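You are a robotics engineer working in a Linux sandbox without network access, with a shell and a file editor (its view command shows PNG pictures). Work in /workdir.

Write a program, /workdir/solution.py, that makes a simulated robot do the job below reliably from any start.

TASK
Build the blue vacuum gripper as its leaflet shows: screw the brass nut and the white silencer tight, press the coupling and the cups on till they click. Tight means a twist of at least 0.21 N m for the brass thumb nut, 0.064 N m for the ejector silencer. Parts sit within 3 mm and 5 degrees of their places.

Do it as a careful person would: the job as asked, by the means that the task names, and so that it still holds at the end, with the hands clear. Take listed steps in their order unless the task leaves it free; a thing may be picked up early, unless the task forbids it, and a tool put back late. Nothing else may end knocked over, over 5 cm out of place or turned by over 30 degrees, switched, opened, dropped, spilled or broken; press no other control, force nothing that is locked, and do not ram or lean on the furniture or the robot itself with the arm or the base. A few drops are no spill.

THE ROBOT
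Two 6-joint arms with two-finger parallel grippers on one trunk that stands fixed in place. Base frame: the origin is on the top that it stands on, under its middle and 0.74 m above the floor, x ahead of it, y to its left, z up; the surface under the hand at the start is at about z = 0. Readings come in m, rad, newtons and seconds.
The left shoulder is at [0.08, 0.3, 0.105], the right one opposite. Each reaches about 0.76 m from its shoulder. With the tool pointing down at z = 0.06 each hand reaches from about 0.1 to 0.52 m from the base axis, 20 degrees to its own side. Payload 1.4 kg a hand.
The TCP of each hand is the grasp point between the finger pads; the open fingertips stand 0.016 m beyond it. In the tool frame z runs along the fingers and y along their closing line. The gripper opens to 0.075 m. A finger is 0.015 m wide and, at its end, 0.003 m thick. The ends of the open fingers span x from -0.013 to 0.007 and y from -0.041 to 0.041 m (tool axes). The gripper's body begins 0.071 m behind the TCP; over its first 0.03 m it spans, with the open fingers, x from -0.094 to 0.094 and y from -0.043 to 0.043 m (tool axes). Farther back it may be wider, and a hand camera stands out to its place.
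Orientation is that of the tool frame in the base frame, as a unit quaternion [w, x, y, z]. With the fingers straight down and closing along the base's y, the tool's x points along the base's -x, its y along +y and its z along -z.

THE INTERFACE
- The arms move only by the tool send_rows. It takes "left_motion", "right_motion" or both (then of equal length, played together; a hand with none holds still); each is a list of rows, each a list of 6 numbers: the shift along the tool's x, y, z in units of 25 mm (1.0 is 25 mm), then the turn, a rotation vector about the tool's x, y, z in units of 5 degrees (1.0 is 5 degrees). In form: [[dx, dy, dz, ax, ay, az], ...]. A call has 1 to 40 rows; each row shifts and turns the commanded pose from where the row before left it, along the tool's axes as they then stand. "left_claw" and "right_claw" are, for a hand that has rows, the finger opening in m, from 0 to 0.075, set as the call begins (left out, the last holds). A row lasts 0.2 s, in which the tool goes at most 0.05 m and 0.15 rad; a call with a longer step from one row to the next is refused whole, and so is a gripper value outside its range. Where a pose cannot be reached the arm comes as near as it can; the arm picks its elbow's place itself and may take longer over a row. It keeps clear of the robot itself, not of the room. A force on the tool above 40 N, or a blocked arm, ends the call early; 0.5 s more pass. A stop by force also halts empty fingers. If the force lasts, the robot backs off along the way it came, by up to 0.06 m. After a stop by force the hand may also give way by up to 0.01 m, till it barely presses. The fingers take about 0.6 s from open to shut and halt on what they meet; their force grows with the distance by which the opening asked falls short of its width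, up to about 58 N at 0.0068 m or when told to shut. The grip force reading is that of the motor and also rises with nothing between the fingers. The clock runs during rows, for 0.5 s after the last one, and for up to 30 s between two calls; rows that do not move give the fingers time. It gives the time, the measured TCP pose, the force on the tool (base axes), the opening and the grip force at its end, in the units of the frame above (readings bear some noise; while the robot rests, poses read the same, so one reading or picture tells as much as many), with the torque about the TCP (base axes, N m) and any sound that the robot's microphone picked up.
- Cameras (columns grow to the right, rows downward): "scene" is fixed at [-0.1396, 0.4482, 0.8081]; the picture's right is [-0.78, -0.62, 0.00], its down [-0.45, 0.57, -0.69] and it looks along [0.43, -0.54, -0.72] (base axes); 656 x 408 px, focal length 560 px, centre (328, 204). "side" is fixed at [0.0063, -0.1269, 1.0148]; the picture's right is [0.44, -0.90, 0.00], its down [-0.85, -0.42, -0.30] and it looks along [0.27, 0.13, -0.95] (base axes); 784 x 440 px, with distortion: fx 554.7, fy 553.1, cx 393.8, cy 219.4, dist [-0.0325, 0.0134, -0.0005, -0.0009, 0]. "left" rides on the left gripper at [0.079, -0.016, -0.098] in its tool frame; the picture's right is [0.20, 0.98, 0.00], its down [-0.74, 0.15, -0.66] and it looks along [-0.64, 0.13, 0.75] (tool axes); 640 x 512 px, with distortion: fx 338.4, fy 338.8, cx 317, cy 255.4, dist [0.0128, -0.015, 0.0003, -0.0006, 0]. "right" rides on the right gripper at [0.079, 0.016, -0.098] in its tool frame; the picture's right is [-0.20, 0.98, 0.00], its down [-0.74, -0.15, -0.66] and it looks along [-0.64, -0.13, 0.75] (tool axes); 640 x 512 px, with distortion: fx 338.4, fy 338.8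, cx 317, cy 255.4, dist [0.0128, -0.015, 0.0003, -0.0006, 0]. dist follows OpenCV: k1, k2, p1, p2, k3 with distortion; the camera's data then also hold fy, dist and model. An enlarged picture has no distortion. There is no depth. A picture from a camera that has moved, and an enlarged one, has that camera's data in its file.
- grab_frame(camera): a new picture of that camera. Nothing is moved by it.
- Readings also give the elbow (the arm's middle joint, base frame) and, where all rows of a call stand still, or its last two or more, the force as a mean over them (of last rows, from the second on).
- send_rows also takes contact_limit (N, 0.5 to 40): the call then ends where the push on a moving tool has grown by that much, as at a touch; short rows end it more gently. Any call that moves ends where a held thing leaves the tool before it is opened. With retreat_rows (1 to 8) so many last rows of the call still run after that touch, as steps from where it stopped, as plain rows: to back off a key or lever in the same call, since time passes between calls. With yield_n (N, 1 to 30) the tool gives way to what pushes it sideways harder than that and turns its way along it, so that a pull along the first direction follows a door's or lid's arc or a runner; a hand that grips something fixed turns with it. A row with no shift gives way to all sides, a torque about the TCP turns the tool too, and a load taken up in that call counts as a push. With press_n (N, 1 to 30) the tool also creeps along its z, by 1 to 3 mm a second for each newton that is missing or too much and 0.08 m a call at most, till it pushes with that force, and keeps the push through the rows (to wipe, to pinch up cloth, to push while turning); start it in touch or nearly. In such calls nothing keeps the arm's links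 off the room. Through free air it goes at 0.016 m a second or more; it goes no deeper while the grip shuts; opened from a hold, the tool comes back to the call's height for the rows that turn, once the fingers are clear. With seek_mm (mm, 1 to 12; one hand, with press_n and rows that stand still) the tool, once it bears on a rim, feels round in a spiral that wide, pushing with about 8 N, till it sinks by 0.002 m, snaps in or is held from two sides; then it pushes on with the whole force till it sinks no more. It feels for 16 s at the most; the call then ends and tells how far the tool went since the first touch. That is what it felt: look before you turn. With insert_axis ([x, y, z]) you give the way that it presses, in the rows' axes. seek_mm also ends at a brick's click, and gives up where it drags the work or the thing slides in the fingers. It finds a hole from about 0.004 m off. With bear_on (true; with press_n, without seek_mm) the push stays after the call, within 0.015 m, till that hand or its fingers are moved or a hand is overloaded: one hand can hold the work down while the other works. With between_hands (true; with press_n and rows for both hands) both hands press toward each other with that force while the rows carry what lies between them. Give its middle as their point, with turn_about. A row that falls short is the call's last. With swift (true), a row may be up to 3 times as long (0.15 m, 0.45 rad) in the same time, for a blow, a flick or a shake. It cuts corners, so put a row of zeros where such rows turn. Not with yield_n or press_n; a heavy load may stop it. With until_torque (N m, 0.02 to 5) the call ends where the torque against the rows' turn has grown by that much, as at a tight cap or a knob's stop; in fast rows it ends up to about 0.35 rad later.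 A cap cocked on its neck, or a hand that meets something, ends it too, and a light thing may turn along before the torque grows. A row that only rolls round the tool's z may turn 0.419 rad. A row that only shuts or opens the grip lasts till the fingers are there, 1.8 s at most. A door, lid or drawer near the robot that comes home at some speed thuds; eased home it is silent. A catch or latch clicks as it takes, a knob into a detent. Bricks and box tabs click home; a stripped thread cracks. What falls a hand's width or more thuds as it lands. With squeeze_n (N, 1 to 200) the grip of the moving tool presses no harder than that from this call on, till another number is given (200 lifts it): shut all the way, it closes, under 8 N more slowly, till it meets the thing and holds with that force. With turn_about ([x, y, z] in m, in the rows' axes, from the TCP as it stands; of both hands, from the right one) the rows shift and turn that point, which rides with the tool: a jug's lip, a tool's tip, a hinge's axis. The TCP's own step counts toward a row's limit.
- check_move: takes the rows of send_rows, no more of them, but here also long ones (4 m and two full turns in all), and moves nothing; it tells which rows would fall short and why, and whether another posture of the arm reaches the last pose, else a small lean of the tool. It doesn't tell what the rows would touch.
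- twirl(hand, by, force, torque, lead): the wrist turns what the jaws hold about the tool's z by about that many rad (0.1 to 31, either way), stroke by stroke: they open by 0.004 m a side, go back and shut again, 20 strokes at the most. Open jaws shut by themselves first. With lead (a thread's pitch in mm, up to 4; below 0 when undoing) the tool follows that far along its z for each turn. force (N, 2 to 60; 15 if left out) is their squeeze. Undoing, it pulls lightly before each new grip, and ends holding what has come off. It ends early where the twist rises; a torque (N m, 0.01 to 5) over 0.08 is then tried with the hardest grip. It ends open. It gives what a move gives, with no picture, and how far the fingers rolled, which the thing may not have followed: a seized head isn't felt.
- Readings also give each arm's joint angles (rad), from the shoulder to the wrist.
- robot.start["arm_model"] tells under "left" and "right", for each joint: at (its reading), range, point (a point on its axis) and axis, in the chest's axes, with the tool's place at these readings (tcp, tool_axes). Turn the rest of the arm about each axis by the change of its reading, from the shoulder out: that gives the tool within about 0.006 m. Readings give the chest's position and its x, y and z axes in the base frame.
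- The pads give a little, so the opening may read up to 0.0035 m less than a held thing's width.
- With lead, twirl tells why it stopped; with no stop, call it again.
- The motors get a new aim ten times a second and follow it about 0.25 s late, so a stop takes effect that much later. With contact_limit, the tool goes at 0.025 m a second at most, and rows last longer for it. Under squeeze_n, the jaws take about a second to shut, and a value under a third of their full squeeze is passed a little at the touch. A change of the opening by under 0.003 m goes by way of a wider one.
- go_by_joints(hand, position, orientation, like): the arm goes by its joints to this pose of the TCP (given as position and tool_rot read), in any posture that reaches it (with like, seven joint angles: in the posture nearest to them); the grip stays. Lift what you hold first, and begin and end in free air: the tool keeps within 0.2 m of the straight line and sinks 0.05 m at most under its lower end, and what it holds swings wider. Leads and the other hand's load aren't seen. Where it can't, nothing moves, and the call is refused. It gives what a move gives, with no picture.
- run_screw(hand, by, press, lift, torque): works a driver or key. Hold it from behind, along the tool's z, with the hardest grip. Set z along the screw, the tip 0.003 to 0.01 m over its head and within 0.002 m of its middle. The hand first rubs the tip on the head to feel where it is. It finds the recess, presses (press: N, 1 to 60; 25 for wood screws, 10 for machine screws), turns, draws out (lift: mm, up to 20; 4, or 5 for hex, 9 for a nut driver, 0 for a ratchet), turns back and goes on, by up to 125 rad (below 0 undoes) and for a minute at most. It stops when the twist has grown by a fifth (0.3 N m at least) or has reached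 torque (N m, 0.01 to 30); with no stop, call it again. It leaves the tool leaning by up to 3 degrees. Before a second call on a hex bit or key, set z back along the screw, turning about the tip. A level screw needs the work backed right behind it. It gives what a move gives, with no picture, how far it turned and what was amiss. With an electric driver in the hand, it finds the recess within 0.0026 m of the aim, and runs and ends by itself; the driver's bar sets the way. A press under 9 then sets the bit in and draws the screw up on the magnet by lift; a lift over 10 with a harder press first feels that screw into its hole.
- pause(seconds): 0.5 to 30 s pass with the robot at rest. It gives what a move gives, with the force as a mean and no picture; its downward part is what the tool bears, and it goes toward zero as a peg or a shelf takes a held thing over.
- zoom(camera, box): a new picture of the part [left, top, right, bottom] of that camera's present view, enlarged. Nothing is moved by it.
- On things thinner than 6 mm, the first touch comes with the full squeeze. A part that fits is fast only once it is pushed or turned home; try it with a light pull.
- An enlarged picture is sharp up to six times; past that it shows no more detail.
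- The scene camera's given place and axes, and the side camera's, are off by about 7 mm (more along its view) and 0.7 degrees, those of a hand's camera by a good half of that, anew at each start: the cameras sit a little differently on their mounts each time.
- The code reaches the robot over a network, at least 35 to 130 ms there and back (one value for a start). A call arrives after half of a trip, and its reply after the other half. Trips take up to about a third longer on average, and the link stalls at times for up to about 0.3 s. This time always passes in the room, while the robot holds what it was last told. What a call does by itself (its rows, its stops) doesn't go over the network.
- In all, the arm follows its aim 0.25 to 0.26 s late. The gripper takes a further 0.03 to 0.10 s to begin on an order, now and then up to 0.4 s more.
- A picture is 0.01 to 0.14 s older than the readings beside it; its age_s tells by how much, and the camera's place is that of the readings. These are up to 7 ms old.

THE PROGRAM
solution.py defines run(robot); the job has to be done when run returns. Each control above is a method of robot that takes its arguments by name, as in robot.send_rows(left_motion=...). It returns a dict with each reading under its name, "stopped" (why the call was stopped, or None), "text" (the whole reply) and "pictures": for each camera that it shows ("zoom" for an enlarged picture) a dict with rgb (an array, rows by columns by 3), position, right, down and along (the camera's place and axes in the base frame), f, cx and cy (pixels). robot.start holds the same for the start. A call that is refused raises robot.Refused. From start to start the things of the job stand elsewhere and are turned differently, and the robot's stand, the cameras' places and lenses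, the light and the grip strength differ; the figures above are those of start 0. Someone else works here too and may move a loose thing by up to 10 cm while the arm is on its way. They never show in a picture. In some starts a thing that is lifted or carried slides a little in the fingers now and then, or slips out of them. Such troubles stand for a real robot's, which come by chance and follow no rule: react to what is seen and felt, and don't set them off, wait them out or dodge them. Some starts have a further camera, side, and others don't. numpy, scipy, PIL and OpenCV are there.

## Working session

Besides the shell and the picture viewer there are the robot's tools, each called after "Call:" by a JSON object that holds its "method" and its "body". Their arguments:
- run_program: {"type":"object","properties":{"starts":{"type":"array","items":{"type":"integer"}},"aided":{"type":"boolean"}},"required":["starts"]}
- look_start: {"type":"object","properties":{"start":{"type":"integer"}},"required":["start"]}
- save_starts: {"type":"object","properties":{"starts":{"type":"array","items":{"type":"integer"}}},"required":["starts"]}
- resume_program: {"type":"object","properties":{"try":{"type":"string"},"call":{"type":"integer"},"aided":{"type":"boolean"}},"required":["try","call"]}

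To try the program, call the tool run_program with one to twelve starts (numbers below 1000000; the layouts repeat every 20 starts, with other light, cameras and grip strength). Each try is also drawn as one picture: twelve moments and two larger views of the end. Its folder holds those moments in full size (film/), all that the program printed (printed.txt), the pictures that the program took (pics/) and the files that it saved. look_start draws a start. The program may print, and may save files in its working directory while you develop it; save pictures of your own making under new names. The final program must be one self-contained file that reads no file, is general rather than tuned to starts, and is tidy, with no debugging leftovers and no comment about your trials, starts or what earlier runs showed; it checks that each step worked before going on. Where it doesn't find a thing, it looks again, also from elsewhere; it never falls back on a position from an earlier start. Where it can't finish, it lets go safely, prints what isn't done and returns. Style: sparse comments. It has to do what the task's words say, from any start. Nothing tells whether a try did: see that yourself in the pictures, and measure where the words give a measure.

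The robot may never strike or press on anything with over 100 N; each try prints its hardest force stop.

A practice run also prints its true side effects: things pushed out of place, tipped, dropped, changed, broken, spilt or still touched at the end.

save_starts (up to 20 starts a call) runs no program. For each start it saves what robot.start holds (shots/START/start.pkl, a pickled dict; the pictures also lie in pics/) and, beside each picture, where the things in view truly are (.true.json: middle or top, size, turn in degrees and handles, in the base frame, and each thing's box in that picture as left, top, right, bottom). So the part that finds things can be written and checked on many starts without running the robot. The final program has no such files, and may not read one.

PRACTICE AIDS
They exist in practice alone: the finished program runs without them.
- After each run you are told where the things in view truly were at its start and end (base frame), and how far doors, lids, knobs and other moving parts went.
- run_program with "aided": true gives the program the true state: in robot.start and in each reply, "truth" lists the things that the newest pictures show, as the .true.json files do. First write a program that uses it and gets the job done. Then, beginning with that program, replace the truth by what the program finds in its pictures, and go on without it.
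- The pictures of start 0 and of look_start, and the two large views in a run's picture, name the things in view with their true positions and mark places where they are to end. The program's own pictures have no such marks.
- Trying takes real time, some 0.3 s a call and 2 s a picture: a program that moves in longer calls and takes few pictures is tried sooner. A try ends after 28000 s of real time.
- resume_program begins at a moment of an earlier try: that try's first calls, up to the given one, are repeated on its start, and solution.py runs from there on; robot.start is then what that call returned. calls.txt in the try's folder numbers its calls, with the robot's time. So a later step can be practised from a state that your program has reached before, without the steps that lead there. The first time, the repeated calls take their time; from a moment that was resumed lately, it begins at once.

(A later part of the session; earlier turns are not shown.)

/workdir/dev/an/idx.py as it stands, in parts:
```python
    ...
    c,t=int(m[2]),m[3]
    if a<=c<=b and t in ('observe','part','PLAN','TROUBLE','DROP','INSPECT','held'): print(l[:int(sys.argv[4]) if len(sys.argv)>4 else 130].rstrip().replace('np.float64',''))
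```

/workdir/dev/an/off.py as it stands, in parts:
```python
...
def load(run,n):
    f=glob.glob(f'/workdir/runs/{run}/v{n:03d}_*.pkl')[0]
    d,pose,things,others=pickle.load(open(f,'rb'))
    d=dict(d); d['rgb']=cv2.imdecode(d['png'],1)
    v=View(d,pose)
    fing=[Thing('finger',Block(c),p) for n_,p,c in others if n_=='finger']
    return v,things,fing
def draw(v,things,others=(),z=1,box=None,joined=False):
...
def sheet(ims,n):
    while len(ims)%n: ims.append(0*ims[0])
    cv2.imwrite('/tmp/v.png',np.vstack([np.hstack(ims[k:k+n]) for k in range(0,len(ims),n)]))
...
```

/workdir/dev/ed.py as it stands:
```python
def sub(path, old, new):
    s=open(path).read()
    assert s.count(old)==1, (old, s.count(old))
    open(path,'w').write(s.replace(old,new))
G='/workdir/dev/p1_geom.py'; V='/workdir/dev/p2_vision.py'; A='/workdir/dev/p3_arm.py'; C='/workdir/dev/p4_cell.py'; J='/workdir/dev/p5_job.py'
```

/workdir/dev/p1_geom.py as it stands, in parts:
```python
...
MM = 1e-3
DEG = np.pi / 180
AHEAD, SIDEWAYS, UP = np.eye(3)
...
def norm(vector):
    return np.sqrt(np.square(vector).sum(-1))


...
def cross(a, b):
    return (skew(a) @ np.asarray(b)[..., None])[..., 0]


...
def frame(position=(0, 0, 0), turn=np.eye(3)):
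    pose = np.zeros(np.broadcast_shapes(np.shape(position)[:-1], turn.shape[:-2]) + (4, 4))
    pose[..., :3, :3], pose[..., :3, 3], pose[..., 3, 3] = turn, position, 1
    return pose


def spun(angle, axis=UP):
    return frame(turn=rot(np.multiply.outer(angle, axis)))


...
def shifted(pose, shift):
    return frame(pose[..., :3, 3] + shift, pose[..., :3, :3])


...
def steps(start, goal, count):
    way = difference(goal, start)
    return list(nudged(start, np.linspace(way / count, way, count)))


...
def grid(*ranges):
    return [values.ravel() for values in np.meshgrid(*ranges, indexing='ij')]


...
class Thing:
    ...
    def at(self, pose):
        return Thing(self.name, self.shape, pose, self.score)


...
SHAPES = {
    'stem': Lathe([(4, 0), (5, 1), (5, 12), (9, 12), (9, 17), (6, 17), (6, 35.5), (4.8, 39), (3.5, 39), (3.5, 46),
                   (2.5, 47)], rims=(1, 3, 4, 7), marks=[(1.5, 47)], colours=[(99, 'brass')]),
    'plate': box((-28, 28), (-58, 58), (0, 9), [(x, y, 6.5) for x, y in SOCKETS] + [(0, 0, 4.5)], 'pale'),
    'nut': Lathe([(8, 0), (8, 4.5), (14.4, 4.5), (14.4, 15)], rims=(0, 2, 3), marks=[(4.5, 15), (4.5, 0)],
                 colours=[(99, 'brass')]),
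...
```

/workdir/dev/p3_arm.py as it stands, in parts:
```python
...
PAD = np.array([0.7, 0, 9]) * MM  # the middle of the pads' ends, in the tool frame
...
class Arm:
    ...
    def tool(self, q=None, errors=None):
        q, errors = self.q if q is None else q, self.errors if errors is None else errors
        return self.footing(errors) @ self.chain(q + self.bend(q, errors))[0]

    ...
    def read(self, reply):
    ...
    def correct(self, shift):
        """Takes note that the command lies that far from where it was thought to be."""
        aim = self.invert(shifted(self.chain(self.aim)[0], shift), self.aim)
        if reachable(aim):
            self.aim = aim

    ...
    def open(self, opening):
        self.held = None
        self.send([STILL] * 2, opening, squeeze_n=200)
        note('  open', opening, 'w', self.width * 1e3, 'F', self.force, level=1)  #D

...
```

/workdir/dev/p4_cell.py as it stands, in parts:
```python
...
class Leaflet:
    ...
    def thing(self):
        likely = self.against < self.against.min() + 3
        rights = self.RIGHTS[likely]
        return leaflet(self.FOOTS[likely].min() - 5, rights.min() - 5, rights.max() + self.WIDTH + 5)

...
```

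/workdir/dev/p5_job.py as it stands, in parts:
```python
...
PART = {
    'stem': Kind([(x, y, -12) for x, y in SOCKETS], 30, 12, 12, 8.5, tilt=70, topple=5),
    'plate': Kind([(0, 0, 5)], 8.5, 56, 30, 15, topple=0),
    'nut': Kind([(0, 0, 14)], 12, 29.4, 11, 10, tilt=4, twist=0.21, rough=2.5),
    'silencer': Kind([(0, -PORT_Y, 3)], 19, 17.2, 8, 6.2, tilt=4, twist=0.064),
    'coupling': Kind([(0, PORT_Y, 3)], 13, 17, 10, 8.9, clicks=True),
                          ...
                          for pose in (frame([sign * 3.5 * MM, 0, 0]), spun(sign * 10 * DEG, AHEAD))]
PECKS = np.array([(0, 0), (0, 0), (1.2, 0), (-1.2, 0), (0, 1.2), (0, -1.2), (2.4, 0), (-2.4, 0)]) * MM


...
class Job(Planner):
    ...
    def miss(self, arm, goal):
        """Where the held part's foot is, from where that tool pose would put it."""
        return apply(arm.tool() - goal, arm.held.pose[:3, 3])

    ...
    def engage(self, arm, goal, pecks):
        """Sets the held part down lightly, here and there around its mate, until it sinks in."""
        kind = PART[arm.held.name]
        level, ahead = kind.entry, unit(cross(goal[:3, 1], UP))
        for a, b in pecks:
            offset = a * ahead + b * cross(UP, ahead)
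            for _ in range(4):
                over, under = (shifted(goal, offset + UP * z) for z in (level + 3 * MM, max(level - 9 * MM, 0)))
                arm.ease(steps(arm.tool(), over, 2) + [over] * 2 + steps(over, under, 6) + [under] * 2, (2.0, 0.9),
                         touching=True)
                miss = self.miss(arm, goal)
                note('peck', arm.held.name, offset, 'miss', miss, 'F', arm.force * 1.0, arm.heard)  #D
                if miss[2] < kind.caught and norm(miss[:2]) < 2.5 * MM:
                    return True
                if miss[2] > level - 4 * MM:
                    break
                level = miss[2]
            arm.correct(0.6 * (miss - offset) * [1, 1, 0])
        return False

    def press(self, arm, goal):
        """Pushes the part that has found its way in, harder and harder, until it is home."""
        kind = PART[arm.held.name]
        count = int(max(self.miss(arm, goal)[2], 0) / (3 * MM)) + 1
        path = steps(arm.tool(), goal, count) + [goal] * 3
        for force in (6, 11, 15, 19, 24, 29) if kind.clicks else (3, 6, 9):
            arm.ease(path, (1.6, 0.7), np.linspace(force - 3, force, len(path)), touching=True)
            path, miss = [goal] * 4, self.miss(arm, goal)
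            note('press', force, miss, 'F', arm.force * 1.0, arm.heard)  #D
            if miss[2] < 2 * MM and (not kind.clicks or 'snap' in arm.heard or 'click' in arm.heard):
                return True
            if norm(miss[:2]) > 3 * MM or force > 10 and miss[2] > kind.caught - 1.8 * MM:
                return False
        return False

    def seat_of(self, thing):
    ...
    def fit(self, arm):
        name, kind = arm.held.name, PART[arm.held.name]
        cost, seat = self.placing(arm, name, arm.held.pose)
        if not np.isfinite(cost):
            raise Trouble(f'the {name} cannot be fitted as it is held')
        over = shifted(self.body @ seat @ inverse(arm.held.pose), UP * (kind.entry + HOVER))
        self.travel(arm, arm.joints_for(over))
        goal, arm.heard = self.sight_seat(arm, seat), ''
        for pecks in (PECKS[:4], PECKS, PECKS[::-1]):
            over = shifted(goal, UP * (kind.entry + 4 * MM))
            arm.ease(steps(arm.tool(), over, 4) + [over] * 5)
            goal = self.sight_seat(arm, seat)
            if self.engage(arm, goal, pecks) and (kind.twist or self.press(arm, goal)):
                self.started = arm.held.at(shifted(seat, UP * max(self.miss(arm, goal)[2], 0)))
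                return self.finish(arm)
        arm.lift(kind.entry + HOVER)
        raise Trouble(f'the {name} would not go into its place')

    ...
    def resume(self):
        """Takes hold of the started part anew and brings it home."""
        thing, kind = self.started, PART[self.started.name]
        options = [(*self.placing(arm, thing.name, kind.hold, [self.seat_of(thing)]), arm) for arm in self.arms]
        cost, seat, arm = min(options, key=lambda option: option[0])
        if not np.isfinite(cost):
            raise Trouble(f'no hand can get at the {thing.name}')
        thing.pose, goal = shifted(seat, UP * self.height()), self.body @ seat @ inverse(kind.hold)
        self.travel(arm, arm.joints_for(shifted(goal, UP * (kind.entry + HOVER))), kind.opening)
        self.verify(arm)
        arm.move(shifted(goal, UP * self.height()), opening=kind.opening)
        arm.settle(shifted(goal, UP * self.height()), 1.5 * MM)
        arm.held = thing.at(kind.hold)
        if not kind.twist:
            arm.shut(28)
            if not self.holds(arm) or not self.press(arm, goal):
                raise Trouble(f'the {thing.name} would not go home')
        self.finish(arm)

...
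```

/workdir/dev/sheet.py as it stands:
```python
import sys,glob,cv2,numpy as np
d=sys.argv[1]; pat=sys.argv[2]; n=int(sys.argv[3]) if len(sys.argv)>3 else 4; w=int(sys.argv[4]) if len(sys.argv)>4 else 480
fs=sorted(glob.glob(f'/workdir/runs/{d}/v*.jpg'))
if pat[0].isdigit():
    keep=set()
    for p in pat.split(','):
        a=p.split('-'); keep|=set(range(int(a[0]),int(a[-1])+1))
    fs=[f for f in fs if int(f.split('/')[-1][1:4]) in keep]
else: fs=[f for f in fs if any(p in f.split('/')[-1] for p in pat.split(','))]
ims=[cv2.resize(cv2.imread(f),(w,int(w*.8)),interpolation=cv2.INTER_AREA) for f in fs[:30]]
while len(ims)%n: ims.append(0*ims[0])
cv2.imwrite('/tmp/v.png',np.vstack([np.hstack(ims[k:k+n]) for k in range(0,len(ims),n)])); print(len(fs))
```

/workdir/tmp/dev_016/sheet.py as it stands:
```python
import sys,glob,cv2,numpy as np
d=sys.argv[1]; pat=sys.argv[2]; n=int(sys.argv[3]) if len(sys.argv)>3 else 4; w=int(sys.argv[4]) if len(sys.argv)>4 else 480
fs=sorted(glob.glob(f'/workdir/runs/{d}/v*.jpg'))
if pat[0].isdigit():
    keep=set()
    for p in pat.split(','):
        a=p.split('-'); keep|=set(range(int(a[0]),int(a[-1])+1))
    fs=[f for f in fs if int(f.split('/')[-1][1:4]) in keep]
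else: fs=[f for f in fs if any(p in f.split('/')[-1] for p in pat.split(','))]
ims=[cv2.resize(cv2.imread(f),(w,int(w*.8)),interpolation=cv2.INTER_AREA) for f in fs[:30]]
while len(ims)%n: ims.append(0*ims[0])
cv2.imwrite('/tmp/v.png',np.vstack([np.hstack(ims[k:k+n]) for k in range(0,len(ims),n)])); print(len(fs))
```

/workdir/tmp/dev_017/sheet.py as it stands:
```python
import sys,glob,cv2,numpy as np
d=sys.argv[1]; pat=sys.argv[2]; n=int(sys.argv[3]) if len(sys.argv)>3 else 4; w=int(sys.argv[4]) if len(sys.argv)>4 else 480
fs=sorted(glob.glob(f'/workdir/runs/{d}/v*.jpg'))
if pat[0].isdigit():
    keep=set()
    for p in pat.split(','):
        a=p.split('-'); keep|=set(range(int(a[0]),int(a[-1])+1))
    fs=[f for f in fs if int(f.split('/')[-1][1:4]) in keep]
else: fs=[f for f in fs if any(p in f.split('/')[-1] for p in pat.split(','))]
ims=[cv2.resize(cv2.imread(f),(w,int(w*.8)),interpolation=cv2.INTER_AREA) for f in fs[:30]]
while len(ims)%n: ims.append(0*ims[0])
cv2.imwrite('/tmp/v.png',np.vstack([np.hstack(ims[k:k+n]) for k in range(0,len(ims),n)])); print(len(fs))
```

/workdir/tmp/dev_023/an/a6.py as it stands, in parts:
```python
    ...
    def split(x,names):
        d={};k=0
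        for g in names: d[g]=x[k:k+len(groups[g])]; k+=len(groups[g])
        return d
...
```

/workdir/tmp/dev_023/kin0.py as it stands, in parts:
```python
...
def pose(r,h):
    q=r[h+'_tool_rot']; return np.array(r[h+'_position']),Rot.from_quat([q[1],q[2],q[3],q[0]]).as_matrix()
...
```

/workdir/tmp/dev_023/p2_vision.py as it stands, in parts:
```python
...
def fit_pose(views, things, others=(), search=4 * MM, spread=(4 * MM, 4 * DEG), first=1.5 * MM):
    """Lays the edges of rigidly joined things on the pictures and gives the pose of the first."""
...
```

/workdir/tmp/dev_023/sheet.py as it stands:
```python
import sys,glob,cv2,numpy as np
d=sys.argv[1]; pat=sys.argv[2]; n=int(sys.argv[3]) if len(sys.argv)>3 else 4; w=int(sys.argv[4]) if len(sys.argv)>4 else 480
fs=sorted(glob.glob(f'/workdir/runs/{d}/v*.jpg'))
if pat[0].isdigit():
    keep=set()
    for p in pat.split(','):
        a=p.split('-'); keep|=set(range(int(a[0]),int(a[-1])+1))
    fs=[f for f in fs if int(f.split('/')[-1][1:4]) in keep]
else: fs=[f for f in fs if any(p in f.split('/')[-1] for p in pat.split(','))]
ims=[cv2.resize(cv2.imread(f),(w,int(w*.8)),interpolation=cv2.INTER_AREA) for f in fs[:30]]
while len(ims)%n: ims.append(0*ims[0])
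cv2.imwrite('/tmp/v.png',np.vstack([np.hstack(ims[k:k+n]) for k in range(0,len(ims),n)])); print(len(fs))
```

```bash
cd /workdir; grep -v '^  ' runs/028_start38/log.txt | awk -F'[][ ]' '$2>205 && $2<330' | cut -c1-170 | sed 's/np.float64//g'; echo; grep -v '^  ' runs/028_start111/log.txt | awk -F'[][ ]' '$2>755' | cut -c1-170| sed 's/np.float64//g'
```

```text
[212 #113] held stem [(0.8)] 45 [-5.5  0.1 37. ]mm [ 0.3  0.  -0.2  1.1 15.8  0.2] axis [170.6   3.4]
[212 #113] body left 0.86 143 [0.2 3.2 0.2 9.2 2.7 1. ]
[212 #113] seen-nominal [0.2 1.3 0.2]mm
[212 #113] align stem [ -0.3   1.5  15.9   6.2 -16.9  -3.1]
[215 #115] held stem [(0.65)] 37 [-5.4  0.2 37. ]mm [ 0.1  0.1 -0.   1.4  2.   0.2] axis [168.7   4.9]
[215 #115] body left 0.78 127 [-0.6  1.3 -0.5 -6.1 -4.5 -1. ]
[215 #115] seen-nominal [-0.4  0.7 -0.2]mm
[215 #115] align stem [ 1.4  3.5 17.1  6.4 -3.9 -1. ]
[219 #116] peck stem [-0.  0.  0.]mm miss [ 1.9 -0.  12.4]mm F [ 1.7 -8.8  5.6] 
[222 #117] peck stem [-0.  0.  0.]mm miss [ 0.2 -0.9 12. ]mm F [-1.5  6.2 -1. ] 
[225 #118] peck stem [-1.2  0.   0. ]mm miss [-0.6 -0.5 12.2]mm F [-0.1 -1.9  2.3] 
[228 #119] peck stem [ 1.2 -0.   0. ]mm miss [ 0.4  2.1 12. ]mm F [-0.5  0.7  2.1] 
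[231 #121] held stem [(0.61)] 35 [-5.5  0.3 37. ]mm [-0.1  0.  -0.   0.7 -3.1  0.1] axis [171.8   5.6]
[231 #121] body left 0.87 148 [ 0.1  0.2 -0.1  3.4  4.4 -1.8]
[231 #121] seen-nominal [-0.   0.2 -0.1]mm
[231 #121] align stem [-0.7  3.1 18.7 -5.6  0.4  0.7]
[234 #122] peck stem [-0.  0.  0.]mm miss [ 0.  -0.6 11.8]mm F [-1.6  2.8  1. ] 
[237 #123] peck stem [-0.  0.  0.]mm miss [-0.2 -0.  11.8]mm F [ 0.5 -3.   4. ] 
[240 #124] peck stem [-1.2  0.   0. ]mm miss [-0.5 -0.5 11.8]mm F [ 0.8 -1.8  4. ] 
[244 #125] peck stem [ 1.2 -0.   0. ]mm miss [ 2.  -1.  12.2]mm F [-0.2 -5.2  4.4] 
[246 #126] peck stem [-0.  -1.2  0. ]mm miss [ 0.  -0.5 12.2]mm F [ 1.3 -7.4  6.8] 
[250 #127] peck stem [0.  1.2 0. ]mm miss [ 0.2  1.8 11.9]mm F [ 0.7 -1.8  3. ] 
[253 #128] peck stem [-2.4  0.   0. ]mm miss [-1.8  0.7 12.2]mm F [ 1.2 -5.6  5.1] 
[256 #129] peck stem [ 2.4 -0.   0. ]mm miss [ 2.3 -0.6 12. ]mm F [ 0.3 -2.1  4.2] 
[258 #131] held stem [(0.7)] 40 [-5.6  0.3 36.9]mm [-0.1  0.  -0.1 -0.7 -3.5 -0.1] axis [175.2   4.9]
[258 #131] body left 0.87 142 [0.5 0.5 0.1 1.9 4.4 0.2]
[258 #131] seen-nominal [0.3 0.4 0.1]mm
[258 #131] align stem [ 0.2  3.8 16.6  2.5 -4.  -0.5]
[262 #132] peck stem [ 2.4 -0.   0. ]mm miss [ 1.9 -0.9 12. ]mm F [ 0.6 -4.2  5.2] 
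[265 #133] peck stem [-2.4  0.   0. ]mm miss [-2.6 -0.8 11.9]mm F [-0.2  1.4  1.7] 
[268 #134] peck stem [0.  1.2 0. ]mm miss [-0.   1.9 11.2]mm F [-2.6 10.8 -1.6] 
[271 #135] peck stem [-0.  -1.2  0. ]mm miss [-0.3 -1.3 11.6]mm F [ 0.4 -1.3  3.2] 
[274 #136] peck stem [ 1.2 -0.   0. ]mm miss [ 1.8 -0.3 11.8]mm F [-0.7 -3.3  3.6] 
[277 #137] peck stem [-1.2  0.   0. ]mm miss [-1.1  0.7 11.8]mm F [ 0.  -2.4  4.6] 
[280 #138] peck stem [-0.  0.  0.]mm miss [ 0.2 -0.9 11.4]mm F [-1.4  2.   2.9] 
[283 #139] peck stem [-0.  0.  0.]mm miss [ 0.4 -0.2 11.6]mm F [ 0.6 -3.3  4.9] 
[285 #140] TROUBLE the stem would not go into its place
[288 #143] held stem [(0.77)] 44 [-5.7  0.4 36.7]mm [-0.2  0.1 -0.2 -2.1 -6.3 -0.4] axis [181.4   2.7]
[296 #147] MARK stem
[296 #147] PLAN stem direct [187.5 -95.7  23.5]mm right 3.4 tilt 0 None
[306 #150] part stem [(0.85), (0.29)] 121 [189.4 -89.8   0. ]mm [ 1.9  5.9  0.  -0.4 -3.2  0. ]
[306 #151] observe right 180 ['rac0', 'cup0', 'pla0', 'cou0', 'sil0', 'cup0', 'cup0', 'cup0', 'nut0', 'ste0']
[316 #154] in tool [-0.1  0.8 -0.3 -3.5 -2.7  3. ]
[320 #157] held stem [(0.84)] 61 [ 1.   0.1 38.3]mm [ 0.17  0.15 -0.34 -1.15  0.01 -0.  ] axis [ 0.97 -1.15]
[324 #161] held stem [(0.84)] 61 [ 1.1  0.2 38.1]mm [ 0.1  0.  -0.3 -0.1 -2.7 -0. ] axis [ 3.7 -1.2]
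[324 #161] body right 0.92 132 [ 0.2  0.4 -0.2  3.2 -9.3  1.6]
[324 #161] seen-nominal [ 0.3  0.3 -0.4]mm
[324 #161] align stem [-2.8 -1.7 19.3 -6.7  9.8 -2.3]
[327 #163] held stem [(0.84)] 62 [ 1.2  0.2 38. ]mm [ 0.06  0.04 -0.08  0.02 -1.02  0.  ] axis [ 4.7 -1.2]
[327 #163] body right 0.9 131 [-0.2 -0.1 -0.3  0.8 -7.7  1.8]
[327 #163] seen-nominal [-0.  -0.1 -0.4]mm
[327 #163] align stem [-1.1  0.1 15.4  0.2 -0.8 -4.5]

[757 #411] peck cup [-2.4  0.   0. ]mm miss [-2.2  0.8  8.7]mm F [ 0.  -4.9  5.8] 
[760 #412] peck cup [ 2.4 -0.   0. ]mm miss [3.3 0.1 8.5]mm F [ 0.3 -0.3  2. ] 
[762 #414] held cup [(0.85)] 55 [-8.6 -0.2 25.6]mm [ -0.2   0.1  -0.1  -3.8 -11.2  -1.8] axis [375.   18.6]
[762 #414] body left 1 64 [-0.8 -0.3  0.3  2.7  0.7 -5. ]
[762 #414] seen-nominal [-0.8 -0.2  0.2]mm
[762 #414] align cup [ 1.6  1.6 12.7 -3.7 11.9  0.3]
[766 #415] peck cup [ 2.4 -0.   0. ]mm miss [2.  0.2 8.8]mm F [0.3 0.2 1.9] 
[769 #416] peck cup [-2.4  0.   0. ]mm miss [-1.6  0.8  8.5]mm F [-1.  -1.   2.1] 
[772 #417] peck cup [0.  1.2 0. ]mm miss [-0.3  1.7  8.6]mm F [ 0.2 -4.8  4.8] 
[775 #418] peck cup [-0.  -1.2  0. ]mm miss [-0.9 -2.2  2. ]mm F [ 1.1 -6.8  2.7] 
[776 #419] press 6 [-3.  -2.2 -0.6]mm F [ 1.  -4.9  7.1] snap
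[780 #423] body left 0.92 56 [-1.1 -1.4 -1.9  8.1 -1.3 -5. ]
[780 #423] INSPECT cup [0.9  0.91 0.9  0.91] 83 height 3.54 was 0
[780 #423] TROUBLE the cup is not home
[780 #423] MARK cup
[792 #427] body right 1 55 [ 0.5  0.4 -0.5 -1.3 -3.4  0.9]
[792 #427] INSPECT cup [0.71 0.15 0.71 0.2 ] 80 height 0.873 was 3.54
[797 #430] press 6 [ 1.8 -1.1  0. ]mm F [-0.7  0.9  6.4] snap
[800 #434] body right 1 58 [ 0.5 -1.2 -0.5 -0.8 -3.1 -1.8]
[800 #434] INSPECT cup [0.69 0.69 0.7  0.17] 76 height 1.07 was 0.873
[804 #435] cpu 95.6
```

```bash
cd /workdir; ls runs/028_start38/*.jpg | sed 's/.*\///' | sed -n 45,75p | tr '\n' ' '; grep -E 'seat |calibrated|PLAN' runs/028_start38/log.txt | cut -c1-200 | head; grep -E 'seat |calibrated' runs/028_start111/log.txt | cut -c1-200;  grep -v '^  ' runs/028_start111/log.txt | awk -F'[][ ]' '$2>705 && $2<757' | cut -c1-150| sed 's/np.float64//g'
```

```text
v045_part.jpg v046_observe.jpg v047_held.jpg v048_held.jpg v049_body.jpg v050_held.jpg v051_body.jpg v052_held.jpg v053_body.jpg v054_held.jpg v055_body.jpg v056_held.jpg v057_part.jpg v058_observe.jpg v059_held.jpg v060_held.jpg v061_body.jpg v062_held.jpg v063_body.jpg v064_body.jpg v065_fitted.jpg v066_part.jpg v067_observe.jpg v068_held.jpg v069_held.jpg v070_body.jpg v071_held.jpg v072_body.jpg v073_body.jpg v074_fitted.jpg v075_part.jpg [8 #7] seat right [-5.1  1.2  4.5  1.2 -2.8 -0.3] 0.734
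[20 #15] calibrated right [-0.  -9.1  1.7 60.2 32.4  0.1  0.  -0.  -0.5 -0.9 -2.7 -0.  -5.2  1.1  4.3  0.7 -1.1 -1. ] [ 291.  -103.1   44.2   -2.4    4.9   -5.9]
[32 #18] seat left [ 2.6  0.   2.7  1.3 -0.8 -2.1] 0.884
[40 #26] calibrated left [ -4.1   4.1   9.    6.1 -20.   77.5   2.1   2.7  -0.8   6.8  -5.5   0.3   2.7  -0.2   2.9  -0.2  -2.4  -3.4] [ 291.  -103.1   44.2   -2.4    4.9   -5.9]
[64 #34] PLAN stem direct [168.  -61.8  23.5]mm right 3 tilt 0 None
[105 #55] PLAN stem direct [405.9 -26.6  23.5]mm right 3.6 tilt 0 None
[140 #76] PLAN stem direct [229.4 121.6  23.5]mm left 3.4 tilt 0 None
[187 #100] PLAN stem direct [331.  215.8  23.5]mm left 5.2 tilt 10 None
[296 #147] PLAN stem direct [187.5 -95.7  23.5]mm right 3.4 tilt 0 None
[336 #169] PLAN plate direct [ 305.1 -298.2    1.1]mm right 4.5 tilt 0 None
[8 #7] seat right [-0.9  0.1 -1.3  2.7  1.7 -1.2] 0.803
[20 #15] calibrated right [ -0.1  -7.2   1.3   3.7  11.8 -61.1   0.    0.   -0.9  -4.2  -4.2  -0.   -0.7   0.4  -1.1   5.    0.1   0. ] [ 290.3 -103.9   44.4    3.9    7.1   -2.6]
[32 #18] seat left [ 3.2  3.9 -3.   0.6 -1.5  2. ] 0.858
[41 #26] calibrated left [ -5.6   2.4   1.2 -25.9 -21.1  10.8   1.    0.9   0.1   2.9  -3.2   0.4   3.2   3.6  -2.8  -0.8  -2.8   0.5] [ 290.3 -103.9   44.4    3.9    7.1   -2.6]
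[706 #389] in tool [ 0.2  0.7 -1.4 -3.8  2.2 -3.6]
[710 #392] held cup [(0.21), (0.83), (0.77), (0.52), (0.66)] 55 [-7.8 -0.6 25.4]mm [ -1.9  -0.6  -0.
[718 #396] held cup [(0.77)] 51 [-8.  -0.6 25.6]mm [-0.2  0.   0.3 -1.2 -4.1 -0.6] axis [358.6  27.4]
[718 #396] body left 0.91 43 [ 2.3  1.8 -0.5 -0.1 -1.2 -2.9]
[718 #396] seen-nominal [ 0.7  0.9 -0.1]mm
[718 #396] align cup [-0.3  2.5 12.1 -2.   3.4 -3.5]
[721 #398] held cup [(0.79)] 52 [-8.3 -0.4 25.7]mm [-0.3  0.1  0.1 -1.3 -6.5 -0.7] axis [364.6  25.9]
[721 #398] body left 1 49 [ 0.7  0.8 -0.2  0.2  0.4 -3.9]
[721 #398] seen-nominal [ 0.3  0.5 -0.1]mm
[721 #398] align cup [  3.6   0.8  18.5 -11.3   0.7  -0.4]
[724 #399] peck cup [-0.  0.  0.]mm miss [2.2 0.4 8.8]mm F [-0.6 -5.4  5.4] 
[728 #400] peck cup [-0.  0.  0.]mm miss [ 0.9 -0.1  8.6]mm F [ 0.2 -5.4  5.2] 
[730 #401] peck cup [-1.2  0.   0. ]mm miss [-1.3  0.2  8.6]mm F [ 0.1 -0.1  2.5] 
[734 #402] peck cup [ 1.2 -0.   0. ]mm miss [ 0.7 -0.8  8.7]mm F [ 0.6 -2.7  3.8] 
[736 #404] held cup [(0.76)] 50 [-8.3 -0.3 25.7]mm [-0.   0.1  0.  -2.9  0.1 -1.2] axis [364.6  22.8]
[736 #404] body left 1 47 [ 0.9  0.5 -0.1 -0.1  1.3 -1.7]
[736 #404] seen-nominal [ 0.6  0.4 -0.1]mm
[736 #404] align cup [ 0.3  3.1  9.7  7.8  0.1 -2.6]
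[739 #405] peck cup [-0.  0.  0.]mm miss [-0.4  0.2  8.6]mm F [ 0.9 -2.3  2.2] 
[742 #406] peck cup [-0.  0.  0.]mm miss [-0.1  0.3  8.5]mm F [-0.4  0.3  1.8] 
[745 #407] peck cup [-1.2  0.   0. ]mm miss [-0.4 -0.4  8.3]mm F [0.  1.6 2.1] 
[748 #408] peck cup [ 1.2 -0.   0. ]mm miss [ 1.3 -0.4  8.5]mm F [ 0.4 -1.5  3.1] 
[751 #409] peck cup [-0.  -1.2  0. ]mm miss [ 0.3 -0.3  8.2]mm F [-2.5  9.5 -1.7] 
[754 #410] peck cup [0.  1.2 0. ]mm miss [-0.2  1.2  8.4]mm F [-0.2  0.6  2.2] 
```

```bash
cd /workdir; python dev/sheet.py 028_start38 50-55 3 640
```

```text
6
```

View /tmp/v.png

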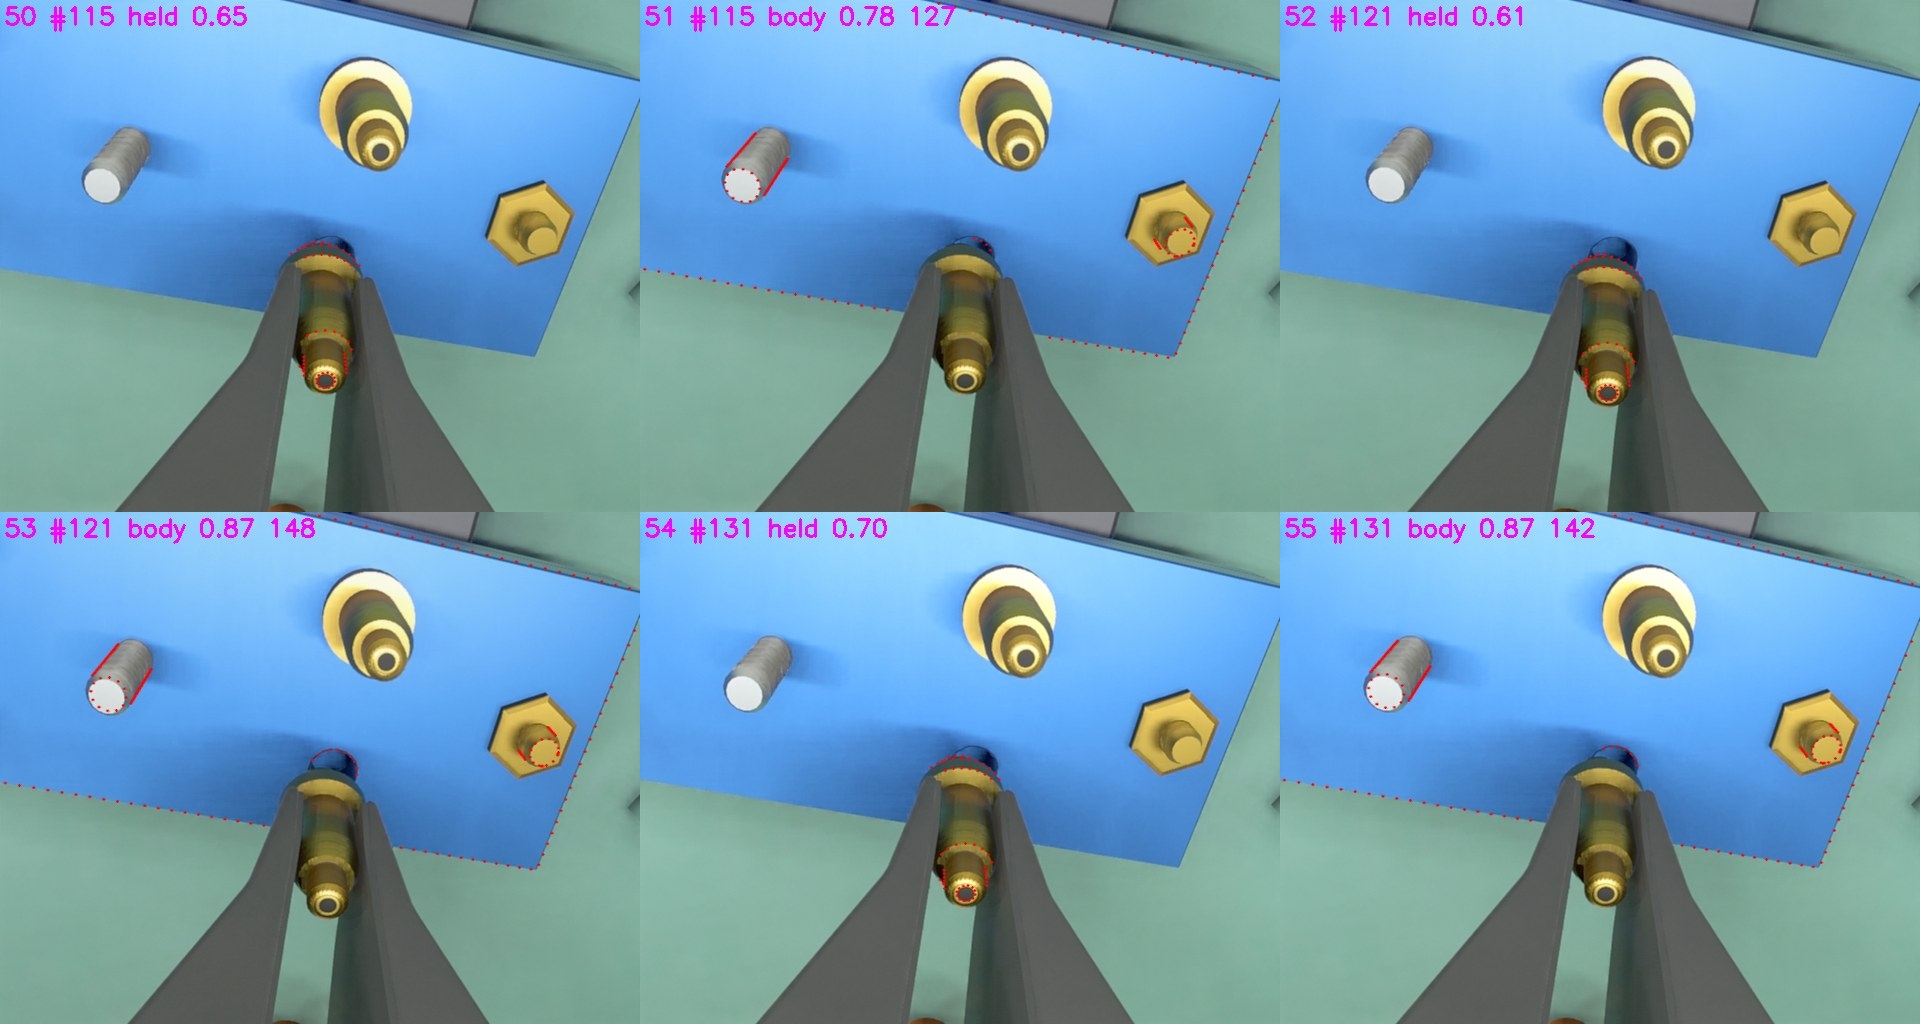

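```bash
cd /workdir; cat > /tmp/h1.py <<'E'
exec(open('/workdir/dev/an/off.py').read())
note=show=lambda *a,**k:None
def test(run,ns):
  ims=[]
  for n in ns:
    v,th,fing=load(run,n); name,pose=th[0]; t=Thing(name,SHAPES[name],pose); kind=PART[name]
    spread = (1.5 * MM, 0.15 * MM + kind.wobble * kind.grip, 1.5 * MM, kind.wobble, 3 * DEG, kind.wobble)
    res=[]
    for x,z,turn in zip(*grid([-1.5*MM,0,1.5*MM],[-1.5*MM,0,1.5*MM],np.array([-4,0,4])*DEG)):
        g=t.at(frame(PAD+[x,0,z])@spun(turn,SIDEWAYS)@frame(-PAD)@pose)
        f=fit_pose([v],[g],fing,0,spread,1.2*MM); res.append(f)
    res.sort(key=lambda f:-f.support)
    print(n,name,'was',pose[:3,3]*1e3,pose[:2,2]*1e3)
    for f in res[:4]: print('   ',round(f.support,2),f.count,f.pose[:3,3]*1e3,f.pose[:2,2]*1e3)
    ims+=[draw(v,[t],fing,2,480),draw(v,[t.at(res[0].pose)],fing,2,480)]
  return ims
ims=test('028_start38',[47,48,50,54])
fs=[int(f.split('/')[-1][1:4]) for f in sorted(glob.glob('/workdir/runs/028_start111/v*_held.pkl'))]
ims+=test('028_start111',fs[-4:-2])
sheet(ims,4)
E
python /tmp/h1.py
```

```text
47 stem was [-5.8  0.1 37.2] [186.2   2.3]
    0.82 46 [-5.4  0.1 36.7] [172.3   3.9]
    0.81 47 [-4.9  0.  35.8] [177.9   2.3]
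    0.81 46 [-5.1  0.  36.1] [176.2   3.1]
    0.73 40 [-6.4  0.3 38.3] [174.3   4.3]
48 stem was [-5.5  0.1 37. ] [170.6   3.4]
    0.79 44 [-5.4  0.1 37. ] [171.    3.5]
    0.75 41 [-6.1  0.2 38.3] [160.3   5.9]
    0.69 40 [-4.9  0.  36.1] [174.3   1.5]
    0.64 37 [-4.5 -0.  35.4] [173.8   0.8]
50 stem was [-5.4  0.2 37. ] [168.7   4.9]
    0.72 41 [-4.9  0.2 35.9] [178.3   3.7]
    0.69 40 [-4.6  0.2 35.3] [178.4   3.2]
    0.65 37 [-5.4  0.3 37. ] [169.3   4.7]
    0.62 35 [-5.8  0.3 37.9] [160.4   6.3]
54 stem was [-5.6  0.3 36.9] [175.2   4.9]
    0.77 44 [-5.6  0.4 36.8] [177.1   3.5]
    0.74 42 [-5.1  0.3 35.9] [183.9   2.8]
    0.71 41 [-4.7  0.2 35.2] [184.    2.7]
    0.66 37 [-5.9  0.4 37.8] [167.3   5.6]
142 cup was [-8.  -0.6 25.6] [358.6  27.4]
    0.79 52 [-8.  -0.6 25.6] [359.2  27.9]
    0.76 50 [-8.2 -0.5 25.8] [363.1  26. ]
    0.76 50 [-8.1 -0.5 25.7] [359.2  26.8]
    0.74 49 [-8.4 -0.5 26. ] [363.3  24.9]
144 cup was [-8.3 -0.4 25.7] [364.6  25.9]
    0.8 53 [-8.  -0.4 25.4] [363.2  27.6]
    0.8 52 [-8.3 -0.4 25.6] [366.3  26.8]
    0.77 51 [-8.3 -0.4 25.7] [365.1  24.8]
    0.75 49 [-8.6 -0.4 26. ] [367.9  25. ]
```

View /tmp/v.png

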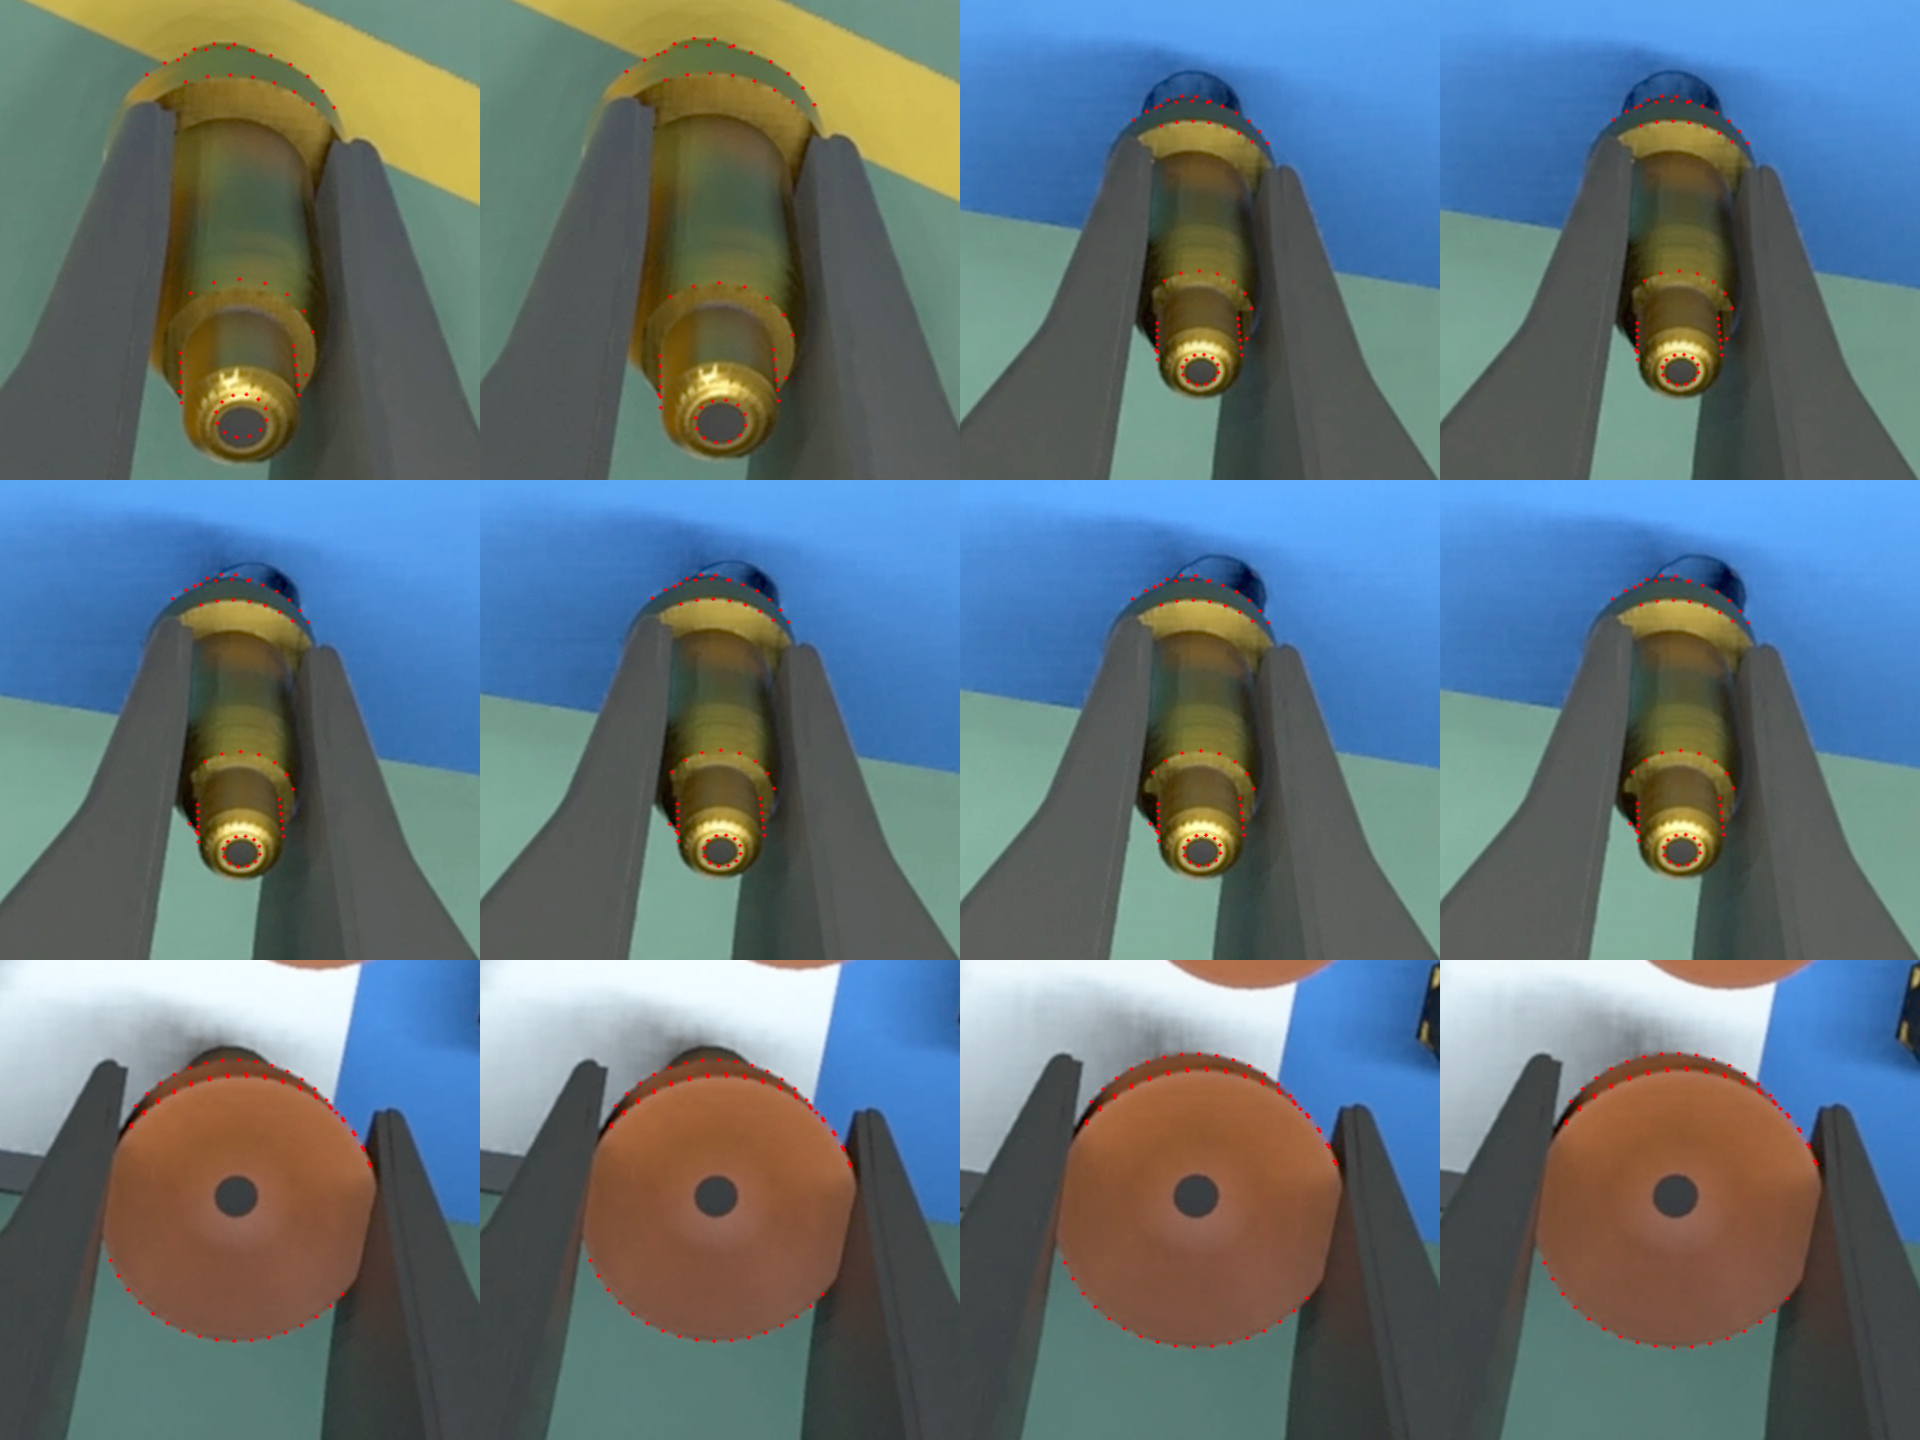

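```bash
cd /workdir; cat > dev/an/pecks.py <<'E'
import re,glob,sys,numpy as np
np.set_printoptions(precision=1,suppress=True,linewidth=200)
rows=[]
for f in sorted(sum([glob.glob(f'/workdir/runs/{p}_*/log.txt') for p in sys.argv[1:]],[])):
    cur=None
    for l in open(f):
        if l.startswith(' '): continue
        m=re.search(r'PLAN (\w+) direct .*mm (\w+) [\d.]+ tilt (\d+)',l)
        if m: cur=dict(run=f.split('/')[-2],name=m[1],arm=m[2],tilt=int(m[3]),n=0,last=None,axis=0,press=None); rows.append(cur)
        if cur is None: continue
        m=re.search(r'\] held .*axis \[\s*(\S+)',l)
        if m: cur['axis']=float(m[1])
        m=re.search(r'\] peck .* miss \[(.*?)\]',l)
        if m: cur['n']+=1; cur['last']=np.array(m[1].split(),float)
        m=re.search(r'\] press \d+ \[(.*?)\]',l)
        if m: cur['press']=np.array(m[1].split(),float)
for name in ('stem','plate','nut','silencer','coupling','cup'):
    for arm in ('right','left'):
        R=[r for r in rows if r['name']==name and r['arm']==arm and r['n']]
        if not R: continue
        n=np.array([r['n'] for r in R]); L=np.array([r['last'] for r in R])
        print(name,arm,len(R),'pecks',np.bincount(n.clip(0,9))[1:],'last mean',L.mean(0),'sd',L.std(0))
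for r in rows:
    if r['n']>4: print(r['run'],r['name'],r['arm'],'axis',round(r['axis']/17.4),'n',r['n'],r['last'],r['press'])
E
python dev/an/pecks.py 023 026 027 028
```

```text
stem right 64 pecks [56  5  3] last mean [0.2 0.2 5.2] sd [0.4 0.5 1.5]
stem left 34 pecks [24  4  2  1  1  0  1  0  1] last mean [ 0.1 -0.2  4.5] sd [0.8 0.8 2.4]
plate right 22 pecks [ 0  5 12  2  0  3] last mean [ 0.1 -0.4 12.2] sd [0.6 0.8 2.3]
nut right 24 pecks [16  5  0  3] last mean [0.  0.1 7.2] sd [0.8 0.8 0.7]
silencer right 23 pecks [19  3  1] last mean [0.3 0.8 3.6] sd [0.5 0.6 0.9]
coupling right 15 pecks [14  1] last mean [0.1 0.4 6.5] sd [0.6 0.6 0.4]
coupling left 6 pecks [5 1] last mean [ 0.2 -0.1  6.3] sd [0.4 0.4 0.2]
cup right 83 pecks [61  9  7  0  1  1  1  0  3] last mean [0.1 0.2 3. ] sd [0.7 0.6 3.9]
cup left 13 pecks [5 0 0 1 0 2 1 1 3] last mean [0.1 0.  3.7] sd [0.9 0.9 5.6]
023_start40 stem left axis 1 n 5 [ 0.7 -1.2  7.2] [ 1.3 -0.2  0.3]
023_start41 plate right axis 0 n 6 [-0.3 -0.6 12.6] [-1.1  0.7 -0.1]
026_start34 cup right axis 2 n 7 [-1.  -1.4  2.5] [-1.4 -1.4  0.2]
026_start35 cup left axis 0 n 12 [1.7 1.4 4.6] [ 0.2  0.6 -0.4]
026_start72 cup left axis 0 n 6 [-0.   0.9  3.1] [-0.1  1.7 -0.2]
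026_start83 stem left axis 48 n 7 [-1.5 -1.3  5.4] [-1.5 -0.2 -0.3]
027_start0 plate right axis 0 n 6 [ 0.1 -2.  13.5] [-1.  -0.  -0.4]
027_start1 cup left axis 10 n 20 [ 1.   0.6 22.9] None
027_start1 cup right axis 1 n 20 [ 1.3  1.6 23. ] None
027_start1 cup right axis 26 n 20 [ 0.7  1.1 21.5] None
027_start1 cup right axis 22 n 20 [ 0.1  0.7 22. ] None
027_start9 cup right axis 0 n 5 [0.6 1.2 4.1] [ -1.6   4.9 -13.3]
027_start9 cup right axis 0 n 6 [-0.7 -1.   4.7] [  0.5  -5.6 -14.3]
028_start101 cup left axis -10 n 7 [0.8 0.1 0.7] [ 1.2  0.1 -1.4]
028_start105 cup left axis 0 n 8 [-1.5  0.4  1.8] [-1.1  1.2 -0.4]
028_start111 plate right axis 0 n 6 [ 0.2 -1.8 14.9] [-1.2  0.6  0.7]
028_start111 cup left axis 22 n 16 [-0.9 -2.2  2. ] [ 1.8 -1.1  0. ]
028_start37 cup left axis -10 n 6 [-1.1 -0.9  2.5] [-0.1  0.1 -0.7]
028_start38 stem left axis 10 n 20 [ 0.4 -0.2 11.6] None
```

```bash
cd /workdir; python - <<'E'
exec(open('/workdir/dev/ed.py').read())
sub(J,'''PECKS = np.array([(0, 0), (0, 0), (1.2, 0), (-1.2, 0), (0, 1.2), (0, -1.2), (2.4, 0), (-2.4, 0)]) * MM
''','''SPIRAL = [0.68 * np.sqrt(k) * np.array([np.cos(2.4 * k), np.sin(2.4 * k)]) for k in range(22)]
PECKS = [[(0, 0), (0, 0), (1.2, 0), (-1.2, 0)], SPIRAL[:8], SPIRAL[8:15], SPIRAL[15:]]  # mm, with a look between
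''')
sub(J,'''        """Sets the held part down lightly, here and there around its mate, until it sinks in."""''',
'''        """Sets the held part down lightly around its mate until it sinks in; gives the goal as felt, or None."""''')
sub(J,"offset = a * ahead + b * cross(UP, ahead)","offset = (a * ahead + b * cross(UP, ahead)) * MM")
sub(J,'''                if miss[2] < kind.caught and norm(miss[:2]) < 2.5 * MM:
                    return True
''','''                if miss[2] < kind.caught and norm((miss - offset / 2)[:2]) < 2.5 * MM:
                    return shifted(goal, (miss + offset) * [0.3, 0.3, 0])
''')
sub(J,'''            arm.correct(0.6 * (miss - offset) * [1, 1, 0])
        return False
''','''            arm.correct(0.6 * (miss - offset) * [1, 1, 0])
''')
sub(J,'''        path = steps(arm.tool(), goal, count) + [goal] * 3
''','''        path, arm.heard = steps(arm.tool(), goal, count) + [goal] * 3, arm.heard[-len(arm.reply.get('heard') or ''):]
''') if False else None
sub(J,'''            if norm(miss[:2]) > 3 * MM or force > 10 and miss[2] > kind.caught - 1.8 * MM:
                return False
        return False
''','''            if norm(miss[:2]) > 3.5 * MM or force > 10 and miss[2] > kind.caught - 1.8 * MM:
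                return False
        return miss[2] < 1 * MM and self.started is not None  # it may have clicked before this grip
''')
sub(J,"for pecks in (PECKS[:4], PECKS, PECKS[::-1]):","for pecks in PECKS:")
sub(J,'''            if self.engage(arm, goal, pecks) and (kind.twist or self.press(arm, goal)):
                self.started = arm.held.at(shifted(seat, UP * max(self.miss(arm, goal)[2], 0)))
''','''            felt = self.engage(arm, goal, pecks)
            if felt is not None and (kind.twist or self.press(arm, felt)):
                self.started = arm.held.at(shifted(seat, UP * max(self.miss(arm, felt)[2], 0)))
''')
sub(J,'''        arm.held = thing.at(kind.hold)
        if not kind.twist:''','''        arm.held, arm.heard = thing.at(kind.hold), ''
        if not kind.twist:''')
E
grep -n "heard" runs/028_start111/texts.txt | cut -c1-260 | head -12; grep -h '\] press' runs/02[368]*/log.txt | grep -E 'snap|click' | awk '{print $4}' | sort -n | uniq -c
```

```text
308:#308 send_rows {'right_motion': 4} right joints allow a turn about the tool's z of: [1.92, -2.269] | heard: snap
333:#333 send_rows {'right_motion': 5} right joints allow a turn about the tool's z of: [2.094, -2.269] | heard: snap
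354:#354 send_rows {'right_motion': 4} right joints allow a turn about the tool's z of: [1.745, -2.443] | heard: snap
376:#376 send_rows {'right_motion': 4} right joints allow a turn about the tool's z of: [1.571, -2.618] | heard: snap
419:#419 send_rows {'left_motion': 4} left joints allow a turn about the tool's z of: [0.175, -0.873] | heard: snap
     69 6
      2 11
     15 15
```

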